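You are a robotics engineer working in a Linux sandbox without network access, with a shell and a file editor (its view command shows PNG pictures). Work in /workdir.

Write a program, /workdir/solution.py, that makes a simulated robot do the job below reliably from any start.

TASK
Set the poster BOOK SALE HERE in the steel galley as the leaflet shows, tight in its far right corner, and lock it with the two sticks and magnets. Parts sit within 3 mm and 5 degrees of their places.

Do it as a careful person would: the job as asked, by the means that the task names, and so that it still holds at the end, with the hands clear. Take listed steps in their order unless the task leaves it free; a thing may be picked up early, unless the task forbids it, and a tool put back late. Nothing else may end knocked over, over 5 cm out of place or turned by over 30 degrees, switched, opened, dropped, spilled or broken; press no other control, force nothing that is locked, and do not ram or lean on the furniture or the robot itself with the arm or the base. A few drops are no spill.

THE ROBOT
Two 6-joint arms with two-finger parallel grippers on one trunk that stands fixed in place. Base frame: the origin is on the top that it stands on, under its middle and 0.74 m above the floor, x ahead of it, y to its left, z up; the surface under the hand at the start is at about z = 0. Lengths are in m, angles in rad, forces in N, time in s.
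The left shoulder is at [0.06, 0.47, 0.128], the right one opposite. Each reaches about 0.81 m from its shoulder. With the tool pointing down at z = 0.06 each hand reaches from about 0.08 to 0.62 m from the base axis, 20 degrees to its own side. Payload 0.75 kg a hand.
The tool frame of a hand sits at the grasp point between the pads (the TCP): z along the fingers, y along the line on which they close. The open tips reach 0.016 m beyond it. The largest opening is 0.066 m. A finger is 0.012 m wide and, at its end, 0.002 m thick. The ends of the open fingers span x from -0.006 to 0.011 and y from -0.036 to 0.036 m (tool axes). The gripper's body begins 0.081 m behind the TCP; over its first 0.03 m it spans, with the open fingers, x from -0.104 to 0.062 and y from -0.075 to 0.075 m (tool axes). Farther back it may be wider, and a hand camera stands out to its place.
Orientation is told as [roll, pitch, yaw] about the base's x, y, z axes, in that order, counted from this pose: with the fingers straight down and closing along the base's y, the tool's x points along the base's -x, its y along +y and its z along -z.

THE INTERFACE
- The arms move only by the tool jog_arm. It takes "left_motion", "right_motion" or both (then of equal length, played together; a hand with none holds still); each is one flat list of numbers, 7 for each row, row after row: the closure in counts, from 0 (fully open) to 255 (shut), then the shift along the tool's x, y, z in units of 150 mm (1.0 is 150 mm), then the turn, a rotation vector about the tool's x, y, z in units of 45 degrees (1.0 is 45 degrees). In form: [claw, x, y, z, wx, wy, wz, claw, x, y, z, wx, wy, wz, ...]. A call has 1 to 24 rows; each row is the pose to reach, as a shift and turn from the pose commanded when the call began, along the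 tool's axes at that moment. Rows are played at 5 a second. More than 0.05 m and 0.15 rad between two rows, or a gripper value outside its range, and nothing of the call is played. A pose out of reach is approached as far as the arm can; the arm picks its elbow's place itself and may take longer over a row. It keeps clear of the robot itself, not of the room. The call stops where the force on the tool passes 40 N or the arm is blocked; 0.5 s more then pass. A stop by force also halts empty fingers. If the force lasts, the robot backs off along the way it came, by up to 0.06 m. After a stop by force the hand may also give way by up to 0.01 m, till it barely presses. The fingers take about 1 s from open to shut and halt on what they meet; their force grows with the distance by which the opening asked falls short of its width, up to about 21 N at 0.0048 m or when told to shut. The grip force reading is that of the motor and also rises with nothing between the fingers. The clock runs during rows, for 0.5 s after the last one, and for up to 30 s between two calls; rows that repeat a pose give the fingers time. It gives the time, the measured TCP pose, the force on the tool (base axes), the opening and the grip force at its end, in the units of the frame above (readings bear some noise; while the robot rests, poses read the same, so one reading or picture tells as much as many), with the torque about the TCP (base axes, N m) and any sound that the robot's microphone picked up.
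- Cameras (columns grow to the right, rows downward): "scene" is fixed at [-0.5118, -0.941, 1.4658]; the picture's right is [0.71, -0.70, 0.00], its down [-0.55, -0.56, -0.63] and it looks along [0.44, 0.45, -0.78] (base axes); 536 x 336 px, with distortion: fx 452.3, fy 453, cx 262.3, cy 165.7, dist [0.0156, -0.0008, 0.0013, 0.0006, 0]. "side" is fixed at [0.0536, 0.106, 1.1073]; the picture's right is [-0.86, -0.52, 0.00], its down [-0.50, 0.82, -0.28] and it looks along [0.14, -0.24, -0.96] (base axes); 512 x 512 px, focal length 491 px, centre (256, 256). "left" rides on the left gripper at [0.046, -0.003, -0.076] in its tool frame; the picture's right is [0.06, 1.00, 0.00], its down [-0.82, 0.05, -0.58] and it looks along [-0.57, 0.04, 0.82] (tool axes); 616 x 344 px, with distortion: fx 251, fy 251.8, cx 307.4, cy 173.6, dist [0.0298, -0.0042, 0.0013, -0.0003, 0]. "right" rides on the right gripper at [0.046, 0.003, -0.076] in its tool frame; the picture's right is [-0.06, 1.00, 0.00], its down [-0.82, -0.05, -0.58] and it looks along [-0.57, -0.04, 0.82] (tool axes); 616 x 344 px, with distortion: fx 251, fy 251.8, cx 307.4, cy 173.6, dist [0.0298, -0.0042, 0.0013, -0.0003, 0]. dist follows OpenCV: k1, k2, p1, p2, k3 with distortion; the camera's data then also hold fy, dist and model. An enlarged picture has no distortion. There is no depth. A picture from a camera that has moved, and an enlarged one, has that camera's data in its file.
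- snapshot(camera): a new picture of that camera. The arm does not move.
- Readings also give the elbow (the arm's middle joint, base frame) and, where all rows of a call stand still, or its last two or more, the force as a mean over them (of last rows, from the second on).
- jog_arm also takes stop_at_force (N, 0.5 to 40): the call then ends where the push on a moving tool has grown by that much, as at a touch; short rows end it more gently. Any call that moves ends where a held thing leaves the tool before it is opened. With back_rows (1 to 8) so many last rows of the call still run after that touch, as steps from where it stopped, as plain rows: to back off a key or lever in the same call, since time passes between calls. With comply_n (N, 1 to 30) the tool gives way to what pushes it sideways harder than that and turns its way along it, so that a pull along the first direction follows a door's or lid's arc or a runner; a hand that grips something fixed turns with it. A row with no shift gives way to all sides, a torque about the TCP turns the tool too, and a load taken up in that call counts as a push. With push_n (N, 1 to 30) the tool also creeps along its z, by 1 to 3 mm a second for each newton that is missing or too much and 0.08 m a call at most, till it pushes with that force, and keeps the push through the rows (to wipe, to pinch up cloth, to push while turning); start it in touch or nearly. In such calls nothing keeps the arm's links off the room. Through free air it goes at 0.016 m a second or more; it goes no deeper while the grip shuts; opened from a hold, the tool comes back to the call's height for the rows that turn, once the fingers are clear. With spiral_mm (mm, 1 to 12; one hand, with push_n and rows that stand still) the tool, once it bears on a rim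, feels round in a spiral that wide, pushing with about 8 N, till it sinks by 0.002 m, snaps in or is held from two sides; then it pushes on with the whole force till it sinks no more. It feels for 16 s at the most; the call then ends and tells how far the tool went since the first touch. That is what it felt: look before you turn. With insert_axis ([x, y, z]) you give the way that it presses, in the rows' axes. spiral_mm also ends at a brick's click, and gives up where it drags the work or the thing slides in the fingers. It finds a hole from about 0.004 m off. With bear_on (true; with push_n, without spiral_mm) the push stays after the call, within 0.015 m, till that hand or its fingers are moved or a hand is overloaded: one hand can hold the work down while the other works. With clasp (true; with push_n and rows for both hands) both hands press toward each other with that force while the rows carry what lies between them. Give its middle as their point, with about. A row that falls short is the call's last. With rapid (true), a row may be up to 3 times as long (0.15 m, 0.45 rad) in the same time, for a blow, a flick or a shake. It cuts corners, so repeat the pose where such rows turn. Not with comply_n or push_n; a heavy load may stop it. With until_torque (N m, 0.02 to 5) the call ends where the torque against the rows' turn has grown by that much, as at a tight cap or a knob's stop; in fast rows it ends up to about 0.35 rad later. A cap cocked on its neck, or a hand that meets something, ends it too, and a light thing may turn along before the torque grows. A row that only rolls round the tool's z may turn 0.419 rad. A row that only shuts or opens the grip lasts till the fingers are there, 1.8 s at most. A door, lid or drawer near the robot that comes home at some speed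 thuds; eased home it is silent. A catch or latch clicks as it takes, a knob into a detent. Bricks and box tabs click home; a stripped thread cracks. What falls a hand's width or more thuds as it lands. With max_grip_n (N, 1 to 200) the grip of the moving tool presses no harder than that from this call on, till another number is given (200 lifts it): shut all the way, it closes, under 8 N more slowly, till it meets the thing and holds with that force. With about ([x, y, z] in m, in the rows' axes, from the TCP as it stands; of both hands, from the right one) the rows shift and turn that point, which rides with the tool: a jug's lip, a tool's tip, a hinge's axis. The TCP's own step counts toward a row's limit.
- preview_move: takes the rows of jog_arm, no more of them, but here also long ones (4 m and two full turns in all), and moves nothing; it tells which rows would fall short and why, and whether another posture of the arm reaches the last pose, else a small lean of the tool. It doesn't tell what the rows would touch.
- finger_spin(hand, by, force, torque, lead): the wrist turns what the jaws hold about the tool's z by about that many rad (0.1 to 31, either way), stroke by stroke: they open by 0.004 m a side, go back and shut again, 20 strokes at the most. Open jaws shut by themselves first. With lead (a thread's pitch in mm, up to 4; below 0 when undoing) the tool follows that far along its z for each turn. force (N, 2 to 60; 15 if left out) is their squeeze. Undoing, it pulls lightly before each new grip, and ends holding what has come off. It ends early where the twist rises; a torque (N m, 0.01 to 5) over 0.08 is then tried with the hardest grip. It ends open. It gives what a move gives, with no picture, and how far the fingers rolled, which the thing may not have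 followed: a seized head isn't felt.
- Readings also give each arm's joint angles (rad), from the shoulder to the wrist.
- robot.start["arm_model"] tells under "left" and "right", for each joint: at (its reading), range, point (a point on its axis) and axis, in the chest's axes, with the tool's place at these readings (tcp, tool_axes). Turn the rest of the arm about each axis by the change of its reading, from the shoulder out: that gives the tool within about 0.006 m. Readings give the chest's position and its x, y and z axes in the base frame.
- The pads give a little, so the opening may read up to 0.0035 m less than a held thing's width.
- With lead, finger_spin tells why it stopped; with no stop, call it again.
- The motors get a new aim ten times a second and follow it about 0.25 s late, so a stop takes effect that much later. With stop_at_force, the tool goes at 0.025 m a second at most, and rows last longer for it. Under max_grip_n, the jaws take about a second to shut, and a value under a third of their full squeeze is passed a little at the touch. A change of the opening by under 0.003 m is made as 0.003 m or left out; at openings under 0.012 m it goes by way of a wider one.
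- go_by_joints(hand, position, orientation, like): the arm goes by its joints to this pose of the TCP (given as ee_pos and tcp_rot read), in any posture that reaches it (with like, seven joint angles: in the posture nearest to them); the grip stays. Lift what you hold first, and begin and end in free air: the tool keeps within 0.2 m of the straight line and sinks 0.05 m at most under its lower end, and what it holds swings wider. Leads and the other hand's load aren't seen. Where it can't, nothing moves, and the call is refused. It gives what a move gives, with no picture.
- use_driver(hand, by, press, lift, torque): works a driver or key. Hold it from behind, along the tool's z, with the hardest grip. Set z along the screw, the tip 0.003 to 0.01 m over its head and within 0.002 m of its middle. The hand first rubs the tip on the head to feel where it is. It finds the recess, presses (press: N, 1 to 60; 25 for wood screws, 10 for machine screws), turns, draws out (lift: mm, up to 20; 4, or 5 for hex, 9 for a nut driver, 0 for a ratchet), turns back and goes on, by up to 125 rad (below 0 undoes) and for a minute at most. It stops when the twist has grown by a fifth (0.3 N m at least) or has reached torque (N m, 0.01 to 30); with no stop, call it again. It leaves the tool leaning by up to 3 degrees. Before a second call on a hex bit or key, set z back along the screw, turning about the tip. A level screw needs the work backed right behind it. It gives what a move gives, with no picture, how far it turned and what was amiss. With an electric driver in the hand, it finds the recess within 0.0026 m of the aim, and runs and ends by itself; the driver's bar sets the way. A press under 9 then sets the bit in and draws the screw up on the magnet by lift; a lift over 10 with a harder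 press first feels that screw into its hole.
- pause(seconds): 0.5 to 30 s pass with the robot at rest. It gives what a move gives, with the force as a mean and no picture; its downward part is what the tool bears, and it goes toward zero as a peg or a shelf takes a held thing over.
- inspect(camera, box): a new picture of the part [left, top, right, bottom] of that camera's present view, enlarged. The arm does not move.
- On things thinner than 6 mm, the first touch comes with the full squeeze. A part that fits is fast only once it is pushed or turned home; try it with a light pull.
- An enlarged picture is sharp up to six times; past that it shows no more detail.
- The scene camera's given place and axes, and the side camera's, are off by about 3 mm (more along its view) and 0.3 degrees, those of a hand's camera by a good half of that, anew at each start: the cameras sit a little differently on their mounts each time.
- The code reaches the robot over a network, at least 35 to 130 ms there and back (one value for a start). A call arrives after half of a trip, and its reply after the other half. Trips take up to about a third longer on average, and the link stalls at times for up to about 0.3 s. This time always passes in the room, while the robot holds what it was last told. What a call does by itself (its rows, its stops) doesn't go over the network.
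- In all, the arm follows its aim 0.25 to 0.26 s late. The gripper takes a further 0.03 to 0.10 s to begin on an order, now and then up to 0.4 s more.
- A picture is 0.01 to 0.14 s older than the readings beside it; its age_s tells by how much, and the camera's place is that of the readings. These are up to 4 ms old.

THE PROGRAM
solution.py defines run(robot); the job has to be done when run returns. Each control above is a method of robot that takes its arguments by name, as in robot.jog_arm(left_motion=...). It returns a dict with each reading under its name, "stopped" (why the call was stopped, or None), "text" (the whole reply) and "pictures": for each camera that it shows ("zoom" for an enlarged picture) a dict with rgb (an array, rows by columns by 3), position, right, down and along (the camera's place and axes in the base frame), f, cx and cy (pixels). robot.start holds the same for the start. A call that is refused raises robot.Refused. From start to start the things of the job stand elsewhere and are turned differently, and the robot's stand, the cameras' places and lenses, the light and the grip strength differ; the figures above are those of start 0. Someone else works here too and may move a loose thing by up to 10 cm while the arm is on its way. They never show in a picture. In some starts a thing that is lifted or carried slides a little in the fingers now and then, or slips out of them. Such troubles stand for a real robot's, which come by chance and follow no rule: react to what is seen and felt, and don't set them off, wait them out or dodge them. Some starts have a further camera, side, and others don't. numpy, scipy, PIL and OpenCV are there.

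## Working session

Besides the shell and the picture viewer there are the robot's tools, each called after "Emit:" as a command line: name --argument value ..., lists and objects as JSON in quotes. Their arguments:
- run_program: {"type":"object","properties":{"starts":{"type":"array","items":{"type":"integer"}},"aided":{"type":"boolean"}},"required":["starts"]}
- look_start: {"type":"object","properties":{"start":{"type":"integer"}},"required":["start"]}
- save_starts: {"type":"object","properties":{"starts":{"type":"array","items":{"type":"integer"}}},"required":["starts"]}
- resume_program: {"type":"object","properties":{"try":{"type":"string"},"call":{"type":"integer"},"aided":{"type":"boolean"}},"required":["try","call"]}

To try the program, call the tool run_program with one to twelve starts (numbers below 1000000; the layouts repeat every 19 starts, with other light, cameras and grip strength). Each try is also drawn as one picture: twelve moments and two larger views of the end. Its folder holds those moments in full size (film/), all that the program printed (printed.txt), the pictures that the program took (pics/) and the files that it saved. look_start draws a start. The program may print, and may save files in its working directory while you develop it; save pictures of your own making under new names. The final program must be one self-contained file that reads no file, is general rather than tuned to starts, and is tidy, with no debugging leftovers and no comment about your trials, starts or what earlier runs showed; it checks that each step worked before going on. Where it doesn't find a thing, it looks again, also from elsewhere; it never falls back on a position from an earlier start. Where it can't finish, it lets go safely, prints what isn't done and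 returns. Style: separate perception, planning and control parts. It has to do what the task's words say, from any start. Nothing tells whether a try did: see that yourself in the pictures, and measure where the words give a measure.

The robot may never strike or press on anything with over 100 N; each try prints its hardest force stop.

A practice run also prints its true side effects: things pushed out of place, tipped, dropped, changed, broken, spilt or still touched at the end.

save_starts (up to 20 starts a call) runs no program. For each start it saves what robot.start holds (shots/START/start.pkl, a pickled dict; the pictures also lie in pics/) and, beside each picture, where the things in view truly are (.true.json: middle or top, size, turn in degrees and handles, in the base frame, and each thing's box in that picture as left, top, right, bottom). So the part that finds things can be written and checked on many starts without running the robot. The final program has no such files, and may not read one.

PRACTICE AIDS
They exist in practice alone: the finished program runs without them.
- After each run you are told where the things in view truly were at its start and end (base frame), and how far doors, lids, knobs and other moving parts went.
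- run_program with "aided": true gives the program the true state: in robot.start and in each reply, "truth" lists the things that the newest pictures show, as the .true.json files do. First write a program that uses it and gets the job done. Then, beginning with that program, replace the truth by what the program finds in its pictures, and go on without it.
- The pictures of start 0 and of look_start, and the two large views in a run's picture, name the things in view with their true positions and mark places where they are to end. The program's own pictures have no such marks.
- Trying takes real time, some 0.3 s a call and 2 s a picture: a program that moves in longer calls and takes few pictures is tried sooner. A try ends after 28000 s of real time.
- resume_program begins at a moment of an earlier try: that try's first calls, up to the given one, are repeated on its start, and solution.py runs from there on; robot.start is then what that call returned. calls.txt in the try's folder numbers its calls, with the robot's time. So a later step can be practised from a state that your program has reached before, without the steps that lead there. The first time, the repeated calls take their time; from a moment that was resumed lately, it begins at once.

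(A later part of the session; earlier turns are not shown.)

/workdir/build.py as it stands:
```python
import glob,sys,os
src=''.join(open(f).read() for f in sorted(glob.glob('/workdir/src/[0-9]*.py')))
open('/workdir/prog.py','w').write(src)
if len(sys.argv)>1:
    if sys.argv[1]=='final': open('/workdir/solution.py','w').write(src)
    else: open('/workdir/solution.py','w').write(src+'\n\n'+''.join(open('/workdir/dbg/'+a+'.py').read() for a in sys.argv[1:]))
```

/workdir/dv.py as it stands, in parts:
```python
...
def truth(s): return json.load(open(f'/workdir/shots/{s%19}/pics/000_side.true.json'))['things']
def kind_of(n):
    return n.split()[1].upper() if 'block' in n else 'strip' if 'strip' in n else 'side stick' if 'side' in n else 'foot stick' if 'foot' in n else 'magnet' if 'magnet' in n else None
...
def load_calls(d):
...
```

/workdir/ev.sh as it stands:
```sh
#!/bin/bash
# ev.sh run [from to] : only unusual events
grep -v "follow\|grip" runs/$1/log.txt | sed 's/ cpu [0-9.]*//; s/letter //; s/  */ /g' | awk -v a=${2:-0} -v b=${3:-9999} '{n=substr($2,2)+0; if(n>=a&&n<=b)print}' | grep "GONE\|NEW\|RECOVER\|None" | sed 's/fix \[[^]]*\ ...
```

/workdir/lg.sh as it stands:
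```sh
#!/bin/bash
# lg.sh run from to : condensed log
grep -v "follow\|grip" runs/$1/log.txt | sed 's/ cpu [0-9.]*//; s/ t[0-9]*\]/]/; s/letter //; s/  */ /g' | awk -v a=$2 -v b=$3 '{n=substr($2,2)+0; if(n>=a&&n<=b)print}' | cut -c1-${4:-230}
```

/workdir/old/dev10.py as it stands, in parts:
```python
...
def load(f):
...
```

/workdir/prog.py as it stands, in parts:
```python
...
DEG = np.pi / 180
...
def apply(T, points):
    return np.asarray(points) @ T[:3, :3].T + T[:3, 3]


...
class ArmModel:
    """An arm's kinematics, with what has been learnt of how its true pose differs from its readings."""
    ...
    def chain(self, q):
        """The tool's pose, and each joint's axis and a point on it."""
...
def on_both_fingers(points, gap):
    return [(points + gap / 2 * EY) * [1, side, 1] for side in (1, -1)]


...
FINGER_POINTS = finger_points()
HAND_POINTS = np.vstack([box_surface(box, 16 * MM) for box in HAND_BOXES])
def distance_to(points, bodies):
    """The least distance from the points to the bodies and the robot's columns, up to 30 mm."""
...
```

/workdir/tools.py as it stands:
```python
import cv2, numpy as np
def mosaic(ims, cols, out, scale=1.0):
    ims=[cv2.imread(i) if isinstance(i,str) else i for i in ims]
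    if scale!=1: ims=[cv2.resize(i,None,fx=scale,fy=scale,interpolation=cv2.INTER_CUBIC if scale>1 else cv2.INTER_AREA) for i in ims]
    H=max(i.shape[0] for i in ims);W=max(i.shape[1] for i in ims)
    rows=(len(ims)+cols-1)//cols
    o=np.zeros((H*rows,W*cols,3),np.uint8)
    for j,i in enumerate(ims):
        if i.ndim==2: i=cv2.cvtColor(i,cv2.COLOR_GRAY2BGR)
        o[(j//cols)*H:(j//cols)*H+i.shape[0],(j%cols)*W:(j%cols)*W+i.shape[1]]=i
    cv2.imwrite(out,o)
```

```bash
cd /workdir; python - <<'EOF'
from dv import *
start,calls=load_calls('runs/012_start9')
m=ArmModel('right',start); print(m.limits.T)
for i in (101,103,104,107):
    n,k,r=calls[i]; print(i,n,r['right_joint angles'],r['right_ft_force']); print(r.get('text','')[:700])
EOF
cat dbg/rec.py; grep -c "in the hand's way" runs/012_start9/log.txt; grep "plan" runs/012_start9/log.txt | sed -n '20,200p' | cut -d']' -f2 | cut -c1-110 | sed 's/cost [0-9.]*//; s/ s0\.[0-9]* b[0-9.]*//; s/cpu.*//' | sort | uniq -c | sort -rn | head
```

```text
[[-3.05 -1.82  0.03 -3.05 -1.83 -3.05]
 [ 3.05  1.22  3.11  3.05  2.2   3.05]]
101 jog_arm [1.002, -0.415, 0.0, 2.557, -0.414, 1.302, -0.063] [6.2, 7.1, -2.9]
t: 148.3
left_ee_pos: [0.2595, 0.4708, 0.2049]
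left_tcp_rot: [0.008, -0.003, -0.007]
left_ft_force: [-0.8, -0.4, 0.1]
left_wrist_torque: [-0.05, 0.02, -0.03]
left_finger_gap: 0.0661
left_grasp_force: 0.0
left_joint angles: [0.003, -0.531, 0.0, 2.142, -0.009, 1.529, -0.003]
left_elbow: [-0.0411, 0.4699, 0.4169]
right_ee_pos: [0.1978, -0.3979, 0.0875]
right_tcp_rot: [-0.344, 0.344, 1.177]
right_ft_force: [6.2, 7.1, -2.9]
right_wrist_torque: [0.36, -0.02, 0.09]
right_finger_gap: 0.0661
right_grasp_force: 0.1
right_joint angles: [1.002, -0.415, 0.0, 2.557, -0.414, 1.302, -0.063]
right_elbow: [0.0242, -0.5261, 0.4271]
right hand out of reach, approached as far as the arm can: row 5 (row 5: the ar
103 jog_arm [0.96, -0.384, 0.0, 2.571, -0.421, 1.251, -0.093] [1.4, 0.8, 5.7]
t: 149.8
left_ee_pos: [0.2596, 0.4708, 0.205]
left_tcp_rot: [0.008, -0.003, -0.007]
left_ft_force: [0.3, -0.4, -0.8]
left_wrist_torque: [0.02, -0.02, 0.05]
left_finger_gap: 0.0661
left_grasp_force: 0.0
left_joint angles: [0.003, -0.531, 0.0, 2.142, -0.009, 1.529, -0.003]
left_elbow: [-0.0411, 0.4699, 0.4169]
right_ee_pos: [0.2034, -0.4004, 0.078]
right_tcp_rot: [-0.33, 0.349, 1.187]
right_ft_force: [1.4, 0.8, 5.7]
right_wrist_torque: [-0.26, 0.15, -0.12]
right_finger_gap: 0.047
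right_grasp_force: 0.1
right_joint angles: [0.96, -0.384, 0.0, 2.571, -0.421, 1.251, -0.093]
right_elbow: [0.027, -0.5169, 0.428]
right hand out of reach, approached as far as the arm can: row 2 (row 2: the arm would 
104 jog_arm [0.972, -0.379, 0.0, 2.576, -0.424, 1.255, -0.086] [0.5, -2.3, 1.7]
t: 151.4
left_ee_pos: [0.2596, 0.4708, 0.205]
left_tcp_rot: [0.008, -0.003, -0.007]
left_ft_force: [0.1, -0.3, -1.0]
left_wrist_torque: [0.0, -0.03, -0.04]
left_finger_gap: 0.0661
left_grasp_force: 0.1
left_joint angles: [0.003, -0.531, 0.0, 2.142, -0.009, 1.529, -0.003]
left_elbow: [-0.0411, 0.4699, 0.4169]
right_ee_pos: [0.2015, -0.4012, 0.0762]
right_tcp_rot: [-0.332, 0.361, 1.192]
right_ft_force: [0.5, -2.3, 1.7]
right_wrist_torque: [-0.2, 0.01, 0.03]
right_finger_gap: 0.047
right_grasp_force: 0.0
right_joint angles: [0.972, -0.379, 0.0, 2.576, -0.424, 1.255, -0.086]
right_elbow: [0.029, -0.5159, 0.429]
right joints allow a turn about the tool's z of: [3.142, -2.967]
chest position: [0.0
107 jog_arm [0.965, -0.394, 0.0, 2.562, -0.422, 1.281, -0.103] [0.8, -0.2, 6.6]
t: 155.7
left_ee_pos: [0.2597, 0.4708, 0.2051]
left_tcp_rot: [0.008, -0.003, -0.007]
left_ft_force: [-0.7, -0.2, -0.4]
left_wrist_torque: [0.0, 0.04, -0.01]
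left_finger_gap: 0.0661
left_grasp_force: 0.0
left_joint angles: [0.003, -0.531, 0.0, 2.142, -0.009, 1.529, -0.003]
left_elbow: [-0.0411, 0.4699, 0.4169]
right_ee_pos: [0.2025, -0.4017, 0.083]
right_tcp_rot: [-0.332, 0.363, 1.192]
right_ft_force: [0.8, -0.2, 6.6]
right_wrist_torque: [-0.25, 0.18, -0.16]
right_finger_gap: 0.047
right_grasp_force: 0.0
right_joint angles: [0.965, -0.394, 0.0, 2.562, -0.422, 1.281, -0.103]
right_elbow: [0.0261, -0.5191, 0.4282]
right hand out of reach, approached as far as the arm can: row 4 (row 4: the arm 
import os as _os, pickle as _pk, time as _time, traceback as _tb
np.set_printoptions(precision=1, suppress=True, linewidth=200)
class Recorder:
    def __init__(s, robot):
        s.r=robot; s.Refused=robot.Refused; s.start=robot.start; s.f=open('calls.pkl','wb'); s.n=0; s.npic=0; s.t=0
        _pk.dump({k:v for k,v in robot.start.items() if k!='pictures'}|{'pictures':{c:{k:v for k,v in p.items() if k!='rgb'} for c,p in robot.start['pictures'].items()}},s.f)
    def __getattr__(s, name):
        def call(**kw):
            s.n+=1
            try: r=getattr(s.r,name)(**kw)
            except s.Refused as e:
                _pk.dump((name,kw,str(e)),s.f); raise
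            s.t=r.get('t',s.t)
            c={k:v for k,v in r.items() if k!='pictures'}
            c['pictures']={cam:{k:v for k,v in p.items() if k!='rgb'}|{'sum':int(p['rgb'].sum())} for cam,p in (r.get('pictures') or {}).items()}
            s.npic+=len(c['pictures'])
            _pk.dump((name,kw,c),s.f); s.f.flush()
            return r
        return call
REC=None
LOG=open('log.txt','w') if 'runs' in _os.getcwd() else None
def say(*a):
    print(f'[{REC.n} p{REC.npic} t{REC.t:.0f}]' if REC else '',*a,file=LOG,flush=True)
_run=run
def run(robot):
    global REC
    REC=Recorder(robot); t0=_time.time()
    try: _run(REC)
    except Exception: _tb.print_exc(); print(_tb.format_exc()[-900:])
    print('wall %.0f cpu %.0f calls %d pics %d MB %d'%(_time.time()-t0,_time.process_time(),REC.n,REC.npic,__import__('resource').getrusage(0).ru_maxrss/1024))
_follow=Arm.follow
def follow(s,poses,gap=None,force=None,pace=0.042):
    d=offset(poses[-1],s.pose)
    _follow(s,poses,gap,force,pace)
    say('   follow',s.hand[0],d[:3]*1e3,'to',apply(poses[-1],FINGERTIP)*1e3,'miss',s.miss(poses[-1])*1e3,'rot %.1f'%(norm(offset(poses[-1],s.pose)[3:])/DEG),'F' if force is not None else '','gap %.1f'%(s.gap*1e3))
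Arm.follow=follow
7
     21  plan letter 1 (B) of BOOK RELAY right  B(201 -408 17 y168 t21) w 42 gap 63 lean -28 
      2  plan letter 1 (B) of BOOK RELAY right  B(201 -409 17 y168 t21) w 42 gap 63 lean -28 
```

View /workdir/runs/012_start9/film.png

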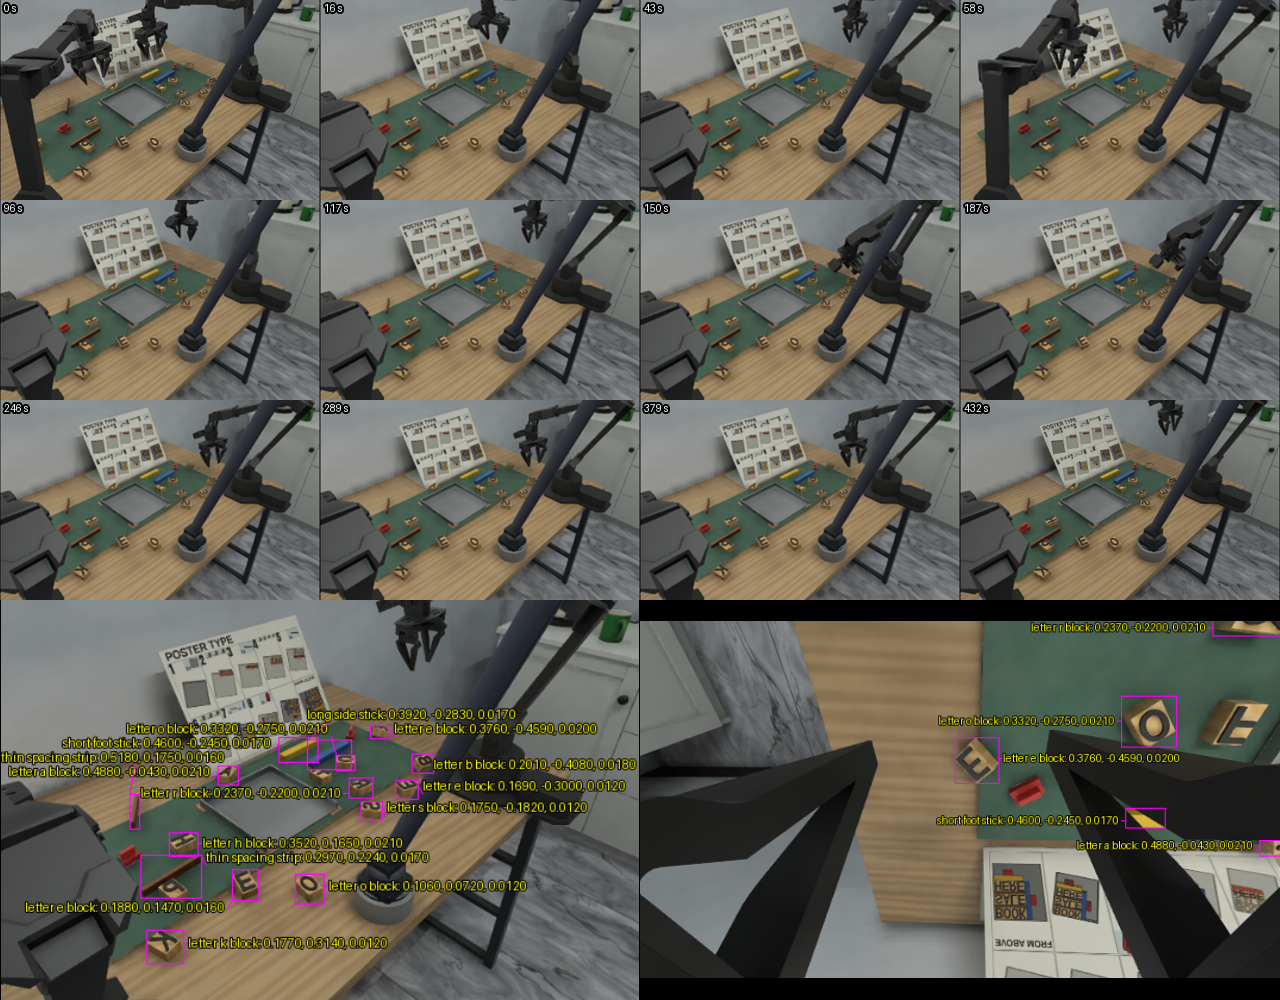

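```bash
cd /workdir; python - <<'EOF'
from dv import *
import re
start,calls=load_calls('runs/012_start9')
for i in (101,103,104):
    n,k,r=calls[i]; print(i,[l for l in r['text'].split('\n') if not re.match(r'(t|left_[\w ]*|right_[\w ]*|chest \w*):',l)], list(r.keys()) if i==101 else '')
c=Counter()
for d in sorted(glob.glob('runs/01[12]*')):
    start,calls=load_calls(d)
    for i,(n,k,r) in enumerate(calls):
        if isinstance(r,dict):
            for l in r['text'].split('\n'):
                if 'out of reach' in l:
                    h=l.split()[0]; c[d]+=1
                    if c[d]<3: print(d,i,r[h+'_ee_pos'],r[h+'_joint angles'],l[60:260])
print(c)
EOF
cat dbg/preview.py; tail -22 runs/012_start9/log.txt | cut -c1-200 | head -12
```

```text
101 ["right hand out of reach, approached as far as the arm can: row 5 (row 5: the arm would meet the robot's body; short by 0.01 m and 0.035 rad)", "right joints allow a turn about the tool's z of: [1.92, 0.0]"] ['stopped', 'text', 't', 'left_ee_pos', 'left_tcp_rot', 'left_ft_force', 'left_wrist_torque', 'left_finger_gap', 'left_grasp_force', 'left_joint angles', 'left_elbow', 'right_ee_pos', 'right_tcp_rot', 'right_ft_force', 'right_wrist_torque', 'right_finger_gap', 'right_grasp_force', 'right_joint angles', 'right_elbow', 'right hand out of reach, approached as far as the arm can', "right joints allow a turn about the tool's z of", 'chest position', 'chest axes', 'pictures']
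103 ["right hand out of reach, approached as far as the arm can: row 2 (row 2: the arm would meet the robot's body; short by 0.006 m and 0.0 rad)", "right joints allow a turn about the tool's z of: [3.142, -2.967]"] 
104 ["right joints allow a turn about the tool's z of: [3.142, -2.967]"] 
runs/012_start9 101 [0.1978, -0.3979, 0.0875] [1.002, -0.415, 0.0, 2.557, -0.414, 1.302, -0.063] ow 5 (row 5: the arm would meet the robot's body; short by 0.01 m and 0.035 rad)
runs/012_start9 103 [0.2034, -0.4004, 0.078] [0.96, -0.384, 0.0, 2.571, -0.421, 1.251, -0.093] ow 2 (row 2: the arm would meet the robot's body; short by 0.006 m and 0.0 rad)
Counter({'runs/012_start9': 5})
import pickle
def run(robot):
    job=Job(robot); out=[]; rng=np.random.default_rng(0)
    for arm in job.arms: arm.take_command(); job.park(arm)
    arm=job.arms[1]; n=0
    while n<700:
        if n%3<2:
            r=rng.uniform(0.12,0.24); az=rng.uniform(-70,15)*DEG; p=np.array([0.06+r*np.cos(az),0.47+r*np.sin(az),rng.choice([0.01,0.02,0.06])])
        else:
            r=rng.uniform(0.09,0.2); az=rng.uniform(-50,80)*DEG; p=np.array([r*np.cos(az),r*np.sin(az),rng.choice([0.01,0.06])])
        yaw=rng.uniform(-np.pi,np.pi); lean=rng.uniform(-28,35)*DEG
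        T=tool_pose(p,yaw,lean)
        if posture_cost(arm.model,T)==np.inf: continue
        room=distance_to(apply(T,HAND_POINTS),[])
        if room<-0.005: continue
        q=arm.model.solve(T); q0=arm.q
        way=[arm.model.pose(q0+(arm.model.solve(shifted(T,0.1*EZ))-q0)*s) for s in (0.33,0.66,1)] if arm.model.solve(shifted(T,0.1*EZ)) is not None else []
        steps=[inv(arm.command)@W for W in way+[T]]
        rows=[[0,*s[:3,3]/0.15,*logm(s[:3,:3])/(45*DEG)] for s in steps]
        try: r=robot.preview_move(left_motion=np.ravel(rows).round(6).tolist())
        except robot.Refused as e: r={'text':'REFUSED '+str(e)}
        n+=1
        out.append((p,yaw,lean,T,q,room,len(rows),{k:v for k,v in r.items() if k!='pictures'}))
    pickle.dump((out,{k:v for k,v in robot.start.items() if k!='pictures'}),open('prev.pkl','wb'))
    print(out[0][-1])
[171 p76 t379]   look r fix [ 1.5 -0.4 -1.3] 0.4 cpu 0.5  |
[171 p76 t379] plan letter 1 (B) of BOOK RELAY right cost 9.4 B(201 -408 17 y168 t21 s0.95 b0.0) w 42 gap 63 lean -28 cpu 5.5
[172 p76 t387]    follow r [-15.6  10.8 -33.9] to [ 192.4 -408.4   63.8] miss [ 14.1 -10.5  35.2] rot 4.9  gap 66.1
[173 p77 t387]   look r fix [ 1.1 -0.4 -1.3] 0.5 cpu 0.5  |
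[173 p77 t387] plan letter 1 (B) of BOOK RELAY right cost 9.4 B(201 -408 17 y168 t21 s0.96 b0.0) w 42 gap 63 lean -28 cpu 5.2
[174 p77 t394]    follow r [-15.2   9.8 -35. ] to [ 192.4 -408.4   63.7] miss [14.6 -8.2 35.1] rot 5.0  gap 66.1
[175 p78 t394]   look r fix [ 1.5 -0.5 -1.3] 0.4 cpu 0.5  |
[175 p78 t394] plan letter 1 (B) of BOOK RELAY right cost 9.4 B(201 -409 17 y168 t21 s0.95 b0.0) w 42 gap 63 lean -28 cpu 5.4
[176 p78 t402]    follow r [-16.    7.6 -34.9] to [ 192.4 -408.5   63.9] miss [14.6 -9.1 35.4] rot 4.7  gap 66.1
[177 p79 t402]   look r fix [ 1.5 -0.5 -1. ] 0.4 cpu 0.5  |
[177 p79 t402] plan letter 1 (B) of BOOK RELAY right cost 9.4 B(201 -409 17 y168 t21 s0.96 b0.0) w 42 gap 63 lean -28 cpu 5.4
[178 p79 t410]    follow r [-15.7   8.2 -35.7] to [ 192.4 -408.7   63.9] miss [15.4 -9.9 35.8] rot 5.1  gap 66.1
```

```bash
cd /workdir; ls runs/010_start0 | head; python - <<'EOF'
from dv import *
out,start=pickle.load(open('runs/010_start0/prev.pkl','rb'))
m=ArmModel('left',start)
print(out[0][-1]['text'][:400])
rows=[]
for p,yaw,lean,T,q,room,n,r in out:
    bad='body' in r['text']
    room=distance_to(apply(T,HAND_POINTS),[])
    rows.append((bad,room*1e3,np.hypot(p[0]-.06,p[1]-.47)*1e3,p[2]*1e3,yaw/DEG,lean/DEG,*q))
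rows=np.array(rows); print(len(rows),rows[:,0].sum())
for lo,hi in((-30,-10),(-10,0),(0,6),(6,12),(12,20),(20,29),(29,40)):
    k=(rows[:,1]>=lo)&(rows[:,1]<hi); print(lo,hi,k.sum(),rows[k,0].sum())
print(rows[(rows[:,0]>0)&(rows[:,1]>3)])
ok=rows[rows[:,0]==0]; print('max elbow ok',np.sort(ok[:,8])[-10:])
s9,calls=load_calls('runs/012_start9'); m=ArmModel('right',s9)
for i in (101,103,107):
    q=np.array(calls[i][2]['right_joint angles'])[ArmModel.JOINTS]; T,ax,pt=m.chain(q); print(distance_to(apply(T,HAND_POINTS),[]),distance_to(apply(T,np.vstack(on_both_fingers(FINGER_POINTS,.066))),[]),pt[4],T[:3,2])
EOF
```

```text
calls.txt
film
film.png
pics
prev.pkl
printed.txt
solution.py
every row is in reach
700 81.0
-30 -10 83 55.0
-10 0 67 16.0
0 6 48 8.0
6 12 46 1.0
12 20 68 1.0
20 29 61 0.0
29 40 327 0.0
[[   1.      3.76  171.87   10.   -109.94   21.14    0.04   -0.27    2.67    0.45    0.91   -2.19]
 [   1.      8.89  136.34   60.    -57.62  -27.17    0.45   -0.28    2.51   -0.25    1.34   -0.45]
 [   1.      4.07  158.84   20.    124.05   13.57    0.28   -0.29    2.6    -0.18    1.02    2.55]
 [   1.     16.56  146.56   10.     26.82  -13.71   -0.     -0.25    2.62    0.13    0.99    0.38]
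 [   1.      4.41  152.85   10.    -34.59   -5.04   -0.06   -0.36    2.68   -0.07    0.89   -0.62]]
max elbow ok [2.75 2.76 2.76 2.76 2.77 2.77 2.78 2.78 2.8  2.8 ]
0.011286852246988152 0.012516905065877604 [ 0.16 -0.31  0.26] [ 0.19 -0.42 -0.89]
0.012813155848671723 0.013643423441069419 [ 0.17 -0.32  0.26] [ 0.18 -0.42 -0.89]
0.011482321590402536 0.012222126794082244 [ 0.17 -0.32  0.26] [ 0.18 -0.43 -0.88]
```

```bash
cd /workdir; cat t3.py; python - <<'EOF'
from dv import *
for s in range(19):
    o=[]
    for t in truth(s):
        k=kind_of(t['name'])
        if not k: continue
        c=np.array(t['centre']); r=min(np.hypot(c[0]-.06,abs(c[1])-.47),9); m=np.hypot(c[0],c[1])
        if r<0.19 or m<0.13 or t['tilt']>25 or c[0]>0.5: o.append(f"{k}({c[0]*1e3:.0f},{c[1]*1e3:.0f}) r{r*1e3:.0f} m{m*1e3:.0f} y{t['yaw']} t{t['tilt']}")
    print(s,'; '.join(o))
print(truth(1)[0], [t['name'] for t in truth(1)])
EOF
```

```text
# dry planning on surveyed layouts
from dv import *
for s in map(int,sys.argv[1:]):
    shots,GT,BT,parts=pickle.load(open(f'tmp/shots{s}.pkl','rb'))
    rb=Replay(glob.glob(f'runs/*_start{s}/calls.pkl')[-1][:-10]); job=Job(rb); sc=job.scene; sc.set_galley(GT); sc.board.T=BT; sc.parts=[Body(k,T,spread(1,1,1,1)) for k,T in parts]
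    slope=sc.board.T@frame(expm(LEAFLET_LEAN*EY),(0.15+LEAFLET_GAP,0,-BOARD_Z)); sc.leaflet=[Body('leaflet',slope,shape=Shape(TABLE,[((0,-420,0),(250,30,310))]))]
    for it in range(90):
        t=time.time(); slot,p=job.next_plan(); t=time.time()-t
        if slot is None: break
        if p is None: print(slot.name,'NONE'); sc_part=job.loose(slot.kind)[0]; sc_part.T=sc.galley.T@slot.T; continue
        p.arm.q=p.arm.model.readings_for(p.hover)
        if type(p) is Look:
            print('look',slot.name,p.arm.hand,'%.1f'%p.cost)
            for q in sc.parts: q.cov=spread(1,1,1,1)
        elif isinstance(p,Push):
            print('      push',p.arm.hand,'%.1f'%p.cost,p.direction.round(),'gap %.0f lean %.0f'%(p.gap*1e3,np.arccos(-p.start[2,2])/DEG),'%.1fs'%t)
            for k,q in p.parts.items(): q.T=min(like_poses(k.kind,sc.galley.T@k.T),key=lambda T:norm(offset(T,q.T)))
        else:
            L=job.planner.landing(p.part,p.grasp,p.place,p.tight)
            print(slot.kind,'fetch' if p.tight else 'RELAY',p.arm.hand,'%.1f'%p.cost,(p.part.centre*1e3).round(),'w %.0f gap %.0f lean %.0f standoff %.0f lc %.1f'%(p.grasp.width*1e3,p.gap*1e3,np.arcsin(-p.grasp.T[2,0])/DEG,norm(L.rest[:3,3]-p.place[:3,3])*1e3,L.cost),'%.1fs'%t,end='' if p.tight and slot.kind!='magnet' else '\n')
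            p.part.T=L.rest
0 B(214,-514) r160 m557 y-48.0 t17; E(229,-432) r173 m489 y-124.0 t0
1 K(199,375) r168 m425 y41.0 t16
2 O(217,417) r166 m470 y-180.0 t0; A(508,233) r507 m559 y87.0 t0; L(514,170) r544 m541 y123.0 t20
3 O(217,395) r174 m451 y93.0 t27; strip(505,344) r462 m611 y-51.0 t0
4 O(171,363) r154 m401 y-54.0 t0; strip(516,235) r513 m567 y131.0 t11; A(506,104) r577 m517 y120.0 t0
5 
6 K(174,384) r143 m422 y-65.0 t0; H(506,163) r541 m532 y110.0 t0; E(212,-382) r176 m437 y-176.0 t0
7 B(169,-361) r154 m399 y51.0 t0; O(244,443) r186 m506 y12.0 t0; strip(518,283) r495 m590 y129.0 t11; H(508,383) r456 m636 y-77.0 t0
8 O(222,458) r162 m509 y-6.0 t0; strip(521,212) r528 m562 y-89.0 t0
9 B(201,-408) r154 m455 y168.0 t21; O(106,72) r401 m128 y-100.0 t0; strip(518,175) r545 m547 y-32.0 t9
10 K(174,330) r181 m373 y46.0 t0; E(222,-446) r164 m498 y19.0 t0
11 strip(518,84) r599 m525 y-25.0 t8; H(503,310) r471 m591 y-115.0 t0; E(222,-414) r171 m470 y-140.0 t16
12 K(165,318) r185 m358 y177.0 t0; A(518,131) r570 m534 y157.0 t20
13 B(191,-353) r176 m401 y-10.0 t19; A(508,306) r477 m593 y15.0 t0
14 B(199,-431) r144 m475 y-83.0 t17; E(200,142) r357 m245 y-2.0 t29; E(191,-349) r178 m398 y45.0 t12
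15 strip(514,201) r528 m552 y-147.0 t9; E(167,-351) r160 m389 y-32.0 t0
16 B(175,-393) r138 m430 y140.0 t0; strip(511,272) r493 m579 y-160.0 t9
17 B(174,-334) r177 m377 y-10.0 t0; O(166,363) r151 m399 y101.0 t0; strip(517,138) r565 m535 y-35.0 t9
18 B(168,-315) r189 m357 y-111.0 t0; K(56,92) r378 m108 y118.0 t0
{'name': 'letter b block', 'centre': [0.137, -0.113, 0.012], 'size': [0.03, 0.042, 0.023], 'yaw': 33.0, 'tilt': 0, 'foot_top_z': [0.0, 0.023], 'box': [225, 316, 245, 332]} ['letter b block', 'letter o block', 'letter o block', 'letter k block', 'thin spacing strip', 'letter s block', 'letter a block', 'letter l block', 'letter e block', 'thin spacing strip', 'letter h block', 'letter e block', 'letter r block', 'letter e block', 'long side stick', 'short foot stick']
```

```bash
cd /workdir; python - <<'EOF'
from dv import *
import re
out,start=pickle.load(open('runs/010_start0/prev.pkl','rb'))
c=Counter(re.sub(r'[\d.]+','N',o[-1]['text'])[:330] for o in out)
for k,v in c.most_common(8): print(v,k)
print([o[-1] for o in out if 'body' in o[-1]['text']][:2])
EOF
```

```text
541 every row is in reach
74 left hand would fall short: row N, N (row N: joint N at its end (N is at the shoulder); short by N m and N rad; another posture of the arm reaches the last pose)
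35 left hand would fall short: row N (row N: the arm would meet the robot's body; short by N m and N rad; no clear posture reaches the last pose from here)
13 left hand would fall short: row N (row N: the arm would meet the robot's body; short by N m and N rad; no clear posture reaches the last pose from here; it does with the tool turned by [N, N, N] rad about the base axes)
12 left hand would fall short: row N (row N: the arm would meet the robot's body; short by N m and N rad; no clear posture reaches the last pose from here; it does with the tool turned by [N, N, -N] rad about the base axes)
11 left hand would fall short: row N (row N: the arm would meet the robot's body; short by N m and N rad; no clear posture reaches the last pose from here; it does with the tool turned by [-N, N, N] rad about the base axes)
9 left hand would fall short: row N (row N: the arm would meet the robot's body; short by N m and N rad; no clear posture reaches the last pose from here; it does with the tool turned by [-N, N, -N] rad about the base axes)
3 left hand would fall short: row N, N (row N: joint N at its end (N is at the shoulder); short by N m and N rad; no clear posture reaches the last pose from here; it does with the tool turned by [N, -N, -N] rad about the base axes)
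[{'stopped': None, 'text': "left hand would fall short: row 4 (row 4: the arm would meet the robot's body; short by 0.053 m and 0.0 rad; no clear posture reaches the last pose from here; it does with the tool turned by [0.367, 0.349, -0.122] rad about the base axes)", 'left hand would fall short': "row 4 (row 4: the arm would meet the robot's body; short by 0.053 m and 0.0 rad; no clear posture reaches the last pose from here; it does with the tool turned by [0.367, 0.349, -0.122] rad about the base axes)"}, {'stopped': None, 'text': "left hand would fall short: row 4 (row 4: the arm would meet the robot's body; short by 0.015 m and 0.0 rad; no clear posture reaches the last pose from here; it does with the tool turned by [-0.14, 0.209, -0.087] rad about the base axes)", 'left hand would fall short': "row 4 (row 4: the arm would meet the robot's body; short by 0.015 m and 0.0 rad; no clear posture reaches the last pose from here; it does with the tool turned by [-0.14, 0.209, -0.087] rad about the base axes)"}]
```

```bash
cd /workdir; ./ev.sh 012_start10 | tail -20; ./lg.sh 012_start10 596 650 190
```

```text
[0 p0 t0] RECOVER None
[181 p64 t286] look r NEW O(327 -287 20 y22 t1 s0.93 b0.0) 
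[562 p140 t1016] RECOVER 'stopped in row 6 (right hand): the held thing left the tool; the commanded pose is now the measured one'
[565 p141 t1018] look r NEW side stick(407 -229 18 y-89 t1 s1.00 b0.0) 
[629 p153 t1135] RECOVER 'stopped in row 8 (right hand): the force on the tool passed its limit at 40 N (the readings are from after the stop); the commanded pose is now the measured one'
[813 p196 t1521] plan None None
[813 p196 t1521] RECOVER 'stopped in row 8 (right hand): the force on the tool passed its limit at 40 N (the readings are from after the stop); the commanded pose is now the measured one'
```

```bash
cd /workdir; cat lg.sh; grep -n "^\[6[12][0-9] \|^\[63[0-9] " runs/012_start10/log.txt | cut -d: -f2- | sed 's/  */ /g' | cut -c1-200
```

```text
#!/bin/bash
# lg.sh run from to : condensed log
grep -v "follow\|grip" runs/$1/log.txt | sed 's/ cpu [0-9.]*//; s/ t[0-9]*\]/]/; s/letter //; s/  */ /g' | awk -v a=$2 -v b=$3 '{n=substr($2,2)+0; if(n>=a&&n<=b)print}' | cut -c1-${4:-230}
[610 p150 t1104] follow r [ 0.1 0.8 49.2] to [ 405.6 -434.9 79.1] miss [-0.6 -0.4 0.4] rot 0.3 gap 7.1
[612 p150 t1111] follow r [-142.9 358.2 -4.4] to [262.9 -70.1 74.8] miss [-0.4 -0.5 -0.1] rot 0.1 gap 7.1
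[613 p151 t1111] look r fix [-1.2 -0.9 -0.3] 0.1 cpu 0.3 load [-1.3 0. 1. ] [0.1 0.6 0. ] s0.64 | E -0.3 -0.1 0.1 s1.00; foot 0.4 -0.4 0.4 s0.60; side 0.1 -0.1 -0.1 s0.98;
[614 p151 t1113] follow r [ -0.1 1.7 -18.2] to [262.8 -68.8 55.7] miss [0.2 0.4 0.7] rot 0.1 gap 7.1
[615 p151 t1115] follow r [ -0.2 -0.4 -20.7] to [262.8 -68.8 35.7] miss [-0.4 -0.9 0.4] rot 0.2 gap 7.1
[616 p151 t1117] follow r [ 9.4 1. -6.4] to [271.8 -68.7 29.7] miss [-3.5 1.7 3.4] rot 0.4 F gap 7.1
[617 p151 t1118] grip 15 -> 15.2
[618 p151 t1120] follow r [ 0. 0. 48.] to [269.8 -67.8 81.4] miss [ 0. -0.6 2.2] rot 0.3 gap 15.2
[619 p151 t1121] grip 66 -> 66.0
[620 p152 t1121] look r fix [-1.4 -0.5 -0.7] 0.1 cpu 0.3 | foot 0.2 -0.2 0.0 s0.82; side 0.1 -0.1 -0.1 s0.98; magn -0.1 3.1 -0.2 s0.84;
[620 p152 t1121] plan the foot magnet FETCH right cost 2.3 magnet(270 -67 27 y91 t0 s0.84 b0.0) w 8 gap 16 lean -0 cpu 0.3
[621 p152 t1124] follow r [ -1.5 -0.4 -26.9] to [269.8 -67.3 56.1] miss [-1.2 -0.4 0.3] rot 0.1 gap 15.8
[622 p152 t1125] follow r [ 1.2 0.5 -24.3] to [269.8 -67.2 32.1] miss [-0.8 0.1 -0.1] rot 0.0 gap 15.8
[623 p152 t1126] grip 0 -> 7.1
[624 p152 t1128] follow r [ 1.8 -0.4 48. ] to [269.8 -67.3 80.1] miss [-0.3 0.6 -1.7] rot 0.1 gap 7.1
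[625 p152 t1129] follow r [-6.7 -3.2 -2.4] to [262.9 -70. 76. ] miss [ 0.5 -0.8 -2.9] rot 0.2 gap 7.1
[626 p153 t1129] look r fix [-1.3 -0.8 -0.8] 0.1 cpu 0.4 load [-0.2 0. -1.1] [0.1 0.9 0. ] s0.60 | E -0.4 -0.3 0.0 s0.97; foot 0.3 -0.2 0.2 s0.75; side 0.1 -0.1 -0.1 s0.98;
[627 p153 t1132] follow r [ -2.3 -0.2 -16.9] to [262.9 -70. 56. ] miss [ 0.4 -0.8 -1.8] rot 0.2 gap 7.1
[628 p153 t1133] follow r [ -0.4 0.8 -18.2] to [262.9 -70. 36. ] miss [ 0.7 -0.1 -0.1] rot 0.1 gap 7.1
[629 p153 t1135] RECOVER 'stopped in row 8 (right hand): the force on the tool passed its limit at 40 N (the readings are from after the stop); the commanded pose is now the measured one'
[632 p153 t1139] follow r [ 0. 0. 21.4] to [266.7 -73.9 75.1] miss [-0.3 -0.3 -0. ] rot 0.0 gap 7.1
[633 p153 t1140] follow r [-3.8 3.7 0.9] to [262.9 -70. 76. ] miss [ 0.4 -0.1 0. ] rot 0.2 gap 7.1
[634 p154 t1140] look r fix [-0.8 0.3 -0.3] 0.1 cpu 0.4 load [ 2.7 -0.2 -2. ] [-0.1 1.3 0.3] s0.60 | E -0.5 -0.4 0.1 s0.79; foot 0.3 -0.2 0.2 s0.75; side 0.1 -0.1 -0.1 s0.98;
[635 p154 t1142] follow r [ -2.3 -1.9 -20.2] to [262.9 -70. 56. ] miss [-1.3 0.4 -0.8] rot 0.1 gap 7.1
[636 p154 t1144] follow r [ 1.3 -0.4 -19.2] to [262.9 -70. 36. ] miss [-0.7 1.4 0.1] rot 0.1 gap 7.1
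[637 p154 t1146] follow r [ 0.7 -1.4 -0.1] to [262.9 -70. 36. ] miss [ 0.3 0.2 -0.9] rot 0.1 gap 7.1
[638 p154 t1148] follow r [ 8.7 -0.1 -5.1] to [271.9 -69.9 30. ] miss [-3.5 -0.1 -1.2] rot 0.3 F gap 7.1
[639 p154 t1149] grip 15 -> 14.9
```

```bash
cd /workdir; python - <<'EOF'
from dv import *
start,calls=load_calls('runs/012_start10')
for i in (615,616,617,622,623,627,628,629,637,638,639):
    n,k,r=calls[i]; print(i+1,n,r['right_ee_pos'],r['right_ft_force'],r['stopped'], [l for l in r['text'].split('\n') if 'sound' in l or 'heard' in l])
print(np.array(calls[628][1]['right_motion']).reshape(-1,7)[:,1:4]*150)
EOF
for s in 5 6 7 8 10 12; do echo == $s; grep "look" runs/012_start$s/log.txt | tail -1 | cut -d'|' -f2;  grep -c "plan the.*magnet FETCH" runs/012_start$s/log.txt; done
```

```text
616 jog_arm [0.2695, -0.0782, 0.0487] [-2.1, -1.4, 0.3] None []
617 jog_arm [0.2708, -0.0791, 0.0489] [-0.4, 1.4, 0.8] None []
618 jog_arm [0.2706, -0.0796, 0.0989] [2.8, 6.2, 2.0] None []
623 jog_arm [0.2693, -0.0786, 0.048] [-1.2, -0.8, -0.2] None []
624 jog_arm [0.2707, -0.0783, 0.0942] [0.9, 3.8, -1.6] None []
628 jog_arm [0.2647, -0.0815, 0.0519] [0.2, 1.4, -3.3] None []
629 jog_arm [0.2689, -0.0802, 0.0442] [-1.6, -1.7, 1.3] stopped in row 8 (right hand): the force on the tool passed its limit at 40 N (the readings are from after the stop); the commanded pose is now the measured one []
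630 jog_arm [0.2677, -0.0843, 0.0689] [-0.9, -0.7, -7.4] None []
638 jog_arm [0.2691, -0.0825, 0.0444] [-3.5, -3.2, -2.8] None []
639 jog_arm [0.2705, -0.0827, 0.0447] [-3.4, -4.2, -2.1] None []
640 jog_arm [0.2705, -0.0816, 0.0942] [5.7, 10.2, 1.1] None []
[[ 0.2   2.73  6.24]
 [ 0.44  6.94  6.82]
 [ 0.66 11.09  7.4 ]
 [-2.51  7.86 11.97]
 [-2.57  8.   16.45]
 [-3.61  9.8  18.08]
 [-3.61  9.8  18.08]
 [ 0.52  9.21  5.56]]
== 5
 side 0.1 0.1 -0.0 s0.84; magn -1.3 0.7 -0.7 s0.74; magn -0.2 0.5 -1.0 s0.73;
6
== 6
 side -1.0 -0.2 0.1 s0.97; magn -0.3 -2.0 -0.6 s0.70; magn 0.7 0.4 0.0 s0.82;
8
== 7
 side 0.1 0.0 -0.1 s0.86; magn -1.1 -0.9 -0.6 s0.77; magn 0.0 0.6 -0.3 s0.77;
4
== 8
 side -0.2 -0.1 -0.3 s0.81; magn -1.5 -0.9 -0.3 s0.75; magn -0.2 1.6 0.0 s0.81;
4
== 10
 side -0.1 0.3 -0.9 s0.73; magn -1.8 0.4 0.1 s0.71; magn 1.6 1.6 -0.1 s0.96;
11
== 12
 side -0.3 0.0 -0.1 s0.70; magn 3.5 -1.3 0.0 s0.59; magn -0.2 1.3 -0.2 s0.90;
7
```

View /workdir/runs/012_start10/film.png

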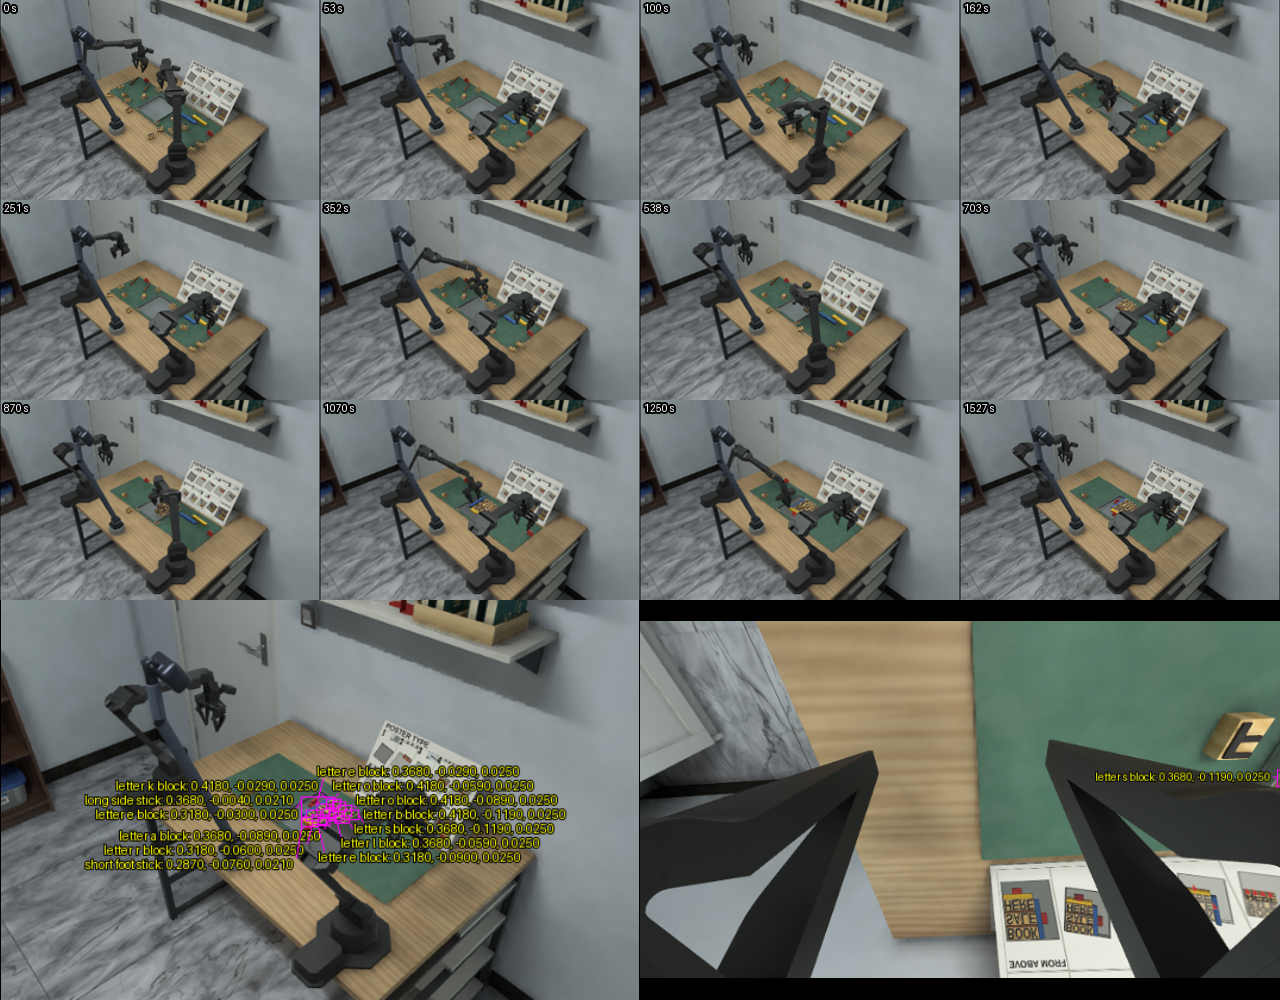

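```bash
cd /workdir; cat see.py; grep -v "follow\|grip" runs/012_start12/log.txt | tail -32 | sed 's/  */ /g; s/cpu [0-9.]*//' | cut -c1-200
```

```text
# see.py rundir n[:x0,y0,x1,y1] ...   env RAW=1 adds the raw crop, S=scale, C=cols
from dv import *
L=load_looks(glob.glob('runs/'+sys.argv[1])[0]); ims=[]; S=float(os.environ.get('S',1.5))
for a in sys.argv[2:]:
    n,*c=a.split(':'); sc,v,extra=redo(L[int(n)]); print(n,occ(sc))
    sc_=int(np.ceil(S)); 
    for bodies in ([[]] if os.environ.get('RAW') else [])+([] if os.environ.get('RAW')=='only' else [[sc.galley,sc.board]+[p for p in sc.parts if v.share_seen(p)>0.05]+extra]):
        im=draw(v,bodies,[sc.chocks()],sc_,tint=not c)
        if c: x0,y0,x1,y1=[int(u)*sc_ for u in c[0].split(',')]; im=im[y0:y1,x0:x1]
        im=cv2.resize(im,None,fx=S/sc_,fy=S/sc_,interpolation=cv2.INTER_AREA); cv2.putText(im,n,(4,16),0,.6,(255,255,0),2); ims.append(im)
mosaic(ims,int(os.environ.get('C',2)),'tmp/a.png')
[591 p140 t1069] look l fix [-1.8 2.6 -1.2] 0.3  | foot 0.4 -0.2 0.1 s0.83; side -0.0 0.1 -0.1 s0.94; magn -0.1 1.6 -0.2 s0.77;
[591 p140 t1069] plan the foot magnet FETCH left cost 2.1 magnet(264 32 27 y90 t0 s0.77 b0.0) w 8 gap 16 lean -0 
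[597 p141 t1077] look l fix [-1.3 2.2 -1.4] 0.3  load [ 0.4 -0.2 -2.9] [ 0.9 0.7 -0.7] s0.69 | E -0.2 0.1 0.1 s0.93; foot 0.5 -0.2 -0.1 s0.75; side -0.0 0.1 -0.1 s0.94;
[604 p142 t1087] look l fix [-1.6 2.1 -1.7] 0.4  | foot 0.3 -0.3 -0.1 s0.83; side -0.0 0.1 -0.1 s0.94; magn -0.0 -0.6 0.1 s0.81;
[604 p142 t1087] plan the side magnet RELAY right cost 5.4 magnet(400 -352 25 y14 t1 s0.88 b0.0) w 8 gap 32 lean -0 
[607 p143 t1095] look r fix [ 0.2 0.2 -0.2] 0.0  | foot 0.3 -0.3 -0.1 s0.83; side -0.0 0.1 -0.1 s0.94; magn -0.0 -0.6 0.1 s0.81;
[607 p143 t1095] plan the side magnet RELAY right cost 4.6 magnet(399 -352 25 y14 t0 s0.87 b0.0) w 8 gap 32 lean -0 
[613 p144 t1106] look r fix [-1.4 -0.7 -0.7] 0.1  load [-0.1 -0.1 -0.4] [-0. 0.3 -0. ] s0.76 | foot 0.3 -0.3 -0.1 s0.83; side -0.0 0.1 -0.1 s0.94; magn -0.0 -0.2 0.0 s0.87;
[620 p145 t1115] look r fix [-2. 1.2 -1.2] 0.2  | foot 0.4 -0.0 -0.2 s0.71; side -0.1 0.1 -0.1 s0.85; magn 0.0 0.5 -0.0 s0.83;
[620 p145 t1115] plan the side magnet FETCH left cost 1.5 magnet(252 -87 23 y90 t0 s0.90 b0.0) w 8 gap 32 lean -14 
[623 p146 t1125] look l fix [-1.7 2.8 -1.8] 0.2  | foot 0.4 -0.0 -0.3 s0.71; side -0.1 0.1 -0.1 s0.85; magn 0.0 0.7 -0.1 s0.84;
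[623 p146 t1125] plan the side magnet FETCH left cost 1.0 magnet(252 -88 23 y90 t0 s0.93 b0.0) w 8 gap 32 lean -14 
[630 p147 t1141] look l fix [-1.6 1.8 -0.4] 0.3  load [ 0.2 0.1 -2. ] [-0.3 -0.2 -0. ] s0.89 | foot 0.4 -0.0 -0.3 s0.71; side -0.1 0.7 -0.3 s0.74; magn 0.0 0.7 -0.1 s0.84;
[638 p148 t1152] look l fix [-0.2 -0.2 -1.2] 0.2  | side -0.3 -0.0 -0.2 s0.77; magn -0.9 -0.2 -0.0 s0.78; magn 6.5 0.1 0.3 s0.83;
[638 p148 t1152] plan the strip after SALE LOOK right cost 0.7
[642 p149 t1163] look r fix [ 1.3 -3.8 -0.9] 0.1  | side -0.3 -0.0 -0.2 s0.77; magn -1.6 -0.3 -0.0 s0.77; magn 6.5 0.1 0.3 s0.83;
[642 p149 t1163] plan the side magnet FETCH left cost 3.0 magnet(374 123 27 y-179 t0 s0.83 b0.0) w 8 gap 16 lean -0 
[646 p150 t1175] look l fix [ 0. -0.9 -0.8] 0.2  | side -0.3 -0.2 -0.2 s0.78; magn -1.7 -0.5 -0.0 s0.77; magn 6.3 0.2 -0.0 s0.68;
[646 p150 t1175] plan the side magnet FETCH left cost 2.2 magnet(373 123 27 y-180 t0 s0.68 b0.0) w 8 gap 16 lean -0 
[653 p151 t1189] look l fix [ 1.3 -0.6 -0.5] 0.1  load [-1.2 0. -1.4] [-0. 0.2 0.3] s0.68 | foot 0.0 -0.1 -0.0 s0.98; side -0.2 -0.2 -0.3 s0.57; magn -1.7 -0.5 -0.0 s0.77;
[662 p152 t1201] look l fix [ 1.9 -0.8 -1. ] 0.3  | side -0.1 -0.1 -0.3 s0.84; magn -1.7 -0.5 -0.0 s0.77; magn 0.8 0.1 0.1 s0.84;
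[662 p152 t1201] plan letter 4 (E) of HERE LOOK left cost 0.3
[664 p153 t1206] look l fix [ 0.8 -1.3 -0.7] 0.2  | side -0.3 -0.0 -0.2 s0.96; magn -1.3 -1.3 -0.2 s0.75; magn 0.9 0.4 0.1 s0.79;
[664 p153 t1206] plan letter 1 (B) of BOOK LOOK right cost 0.7
[664 p153 t1206] plan letter 1 (B) of BOOK LOOK right cost 0.7
[667 p154 t1215] look r fix [ 1.7 -4.2 -1.3] 0.4  | side -0.3 -0.0 -0.2 s0.96; magn 0.7 -1.5 -1.1 s0.50; magn 0.9 0.4 0.1 s0.79;
[667 p154 t1215] plan letter 3 (O) of BOOK LOOK left cost 0.7
[670 p155 t1224] look l fix [ 0.9 -1.6 -0.2] 0.3  | side 0.3 -0.1 0.2 s0.80; magn 2.9 -1.1 0.1 s0.65; magn -0.7 1.2 -0.3 s0.78;
[670 p155 t1224] plan the strip after SALE LOOK left cost 0.6
[672 p156 t1226] look l fix [ 0.5 -0.8 -0.6] 0.2  | side -0.3 0.0 -0.1 s0.70; magn 3.5 -1.3 0.0 s0.59; magn -0.2 1.3 -0.2 s0.90;
[672 p156 t1226] plan None None
[672 p156 t1226] RECOVER None
```

```bash
cd /workdir; S=1.5 RAW=1 C=4 python see.py 012_start12 142:140,0,480,344 148:140,0,480,344 149:140,0,480,344 153:140,0,480,344 154:140,0,480,344 156:140,0,480,344 | cut -c1-20
```

```text
142 B 0.1 -0.2 0.2 s
148 B -0.2 0.1 -0.0 
149 B -0.2 0.1 -0.0 
153 B -0.2 0.2 0.1 s
154 B -0.0 -0.2 -0.2
156 B -0.0 -0.2 -0.2
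```

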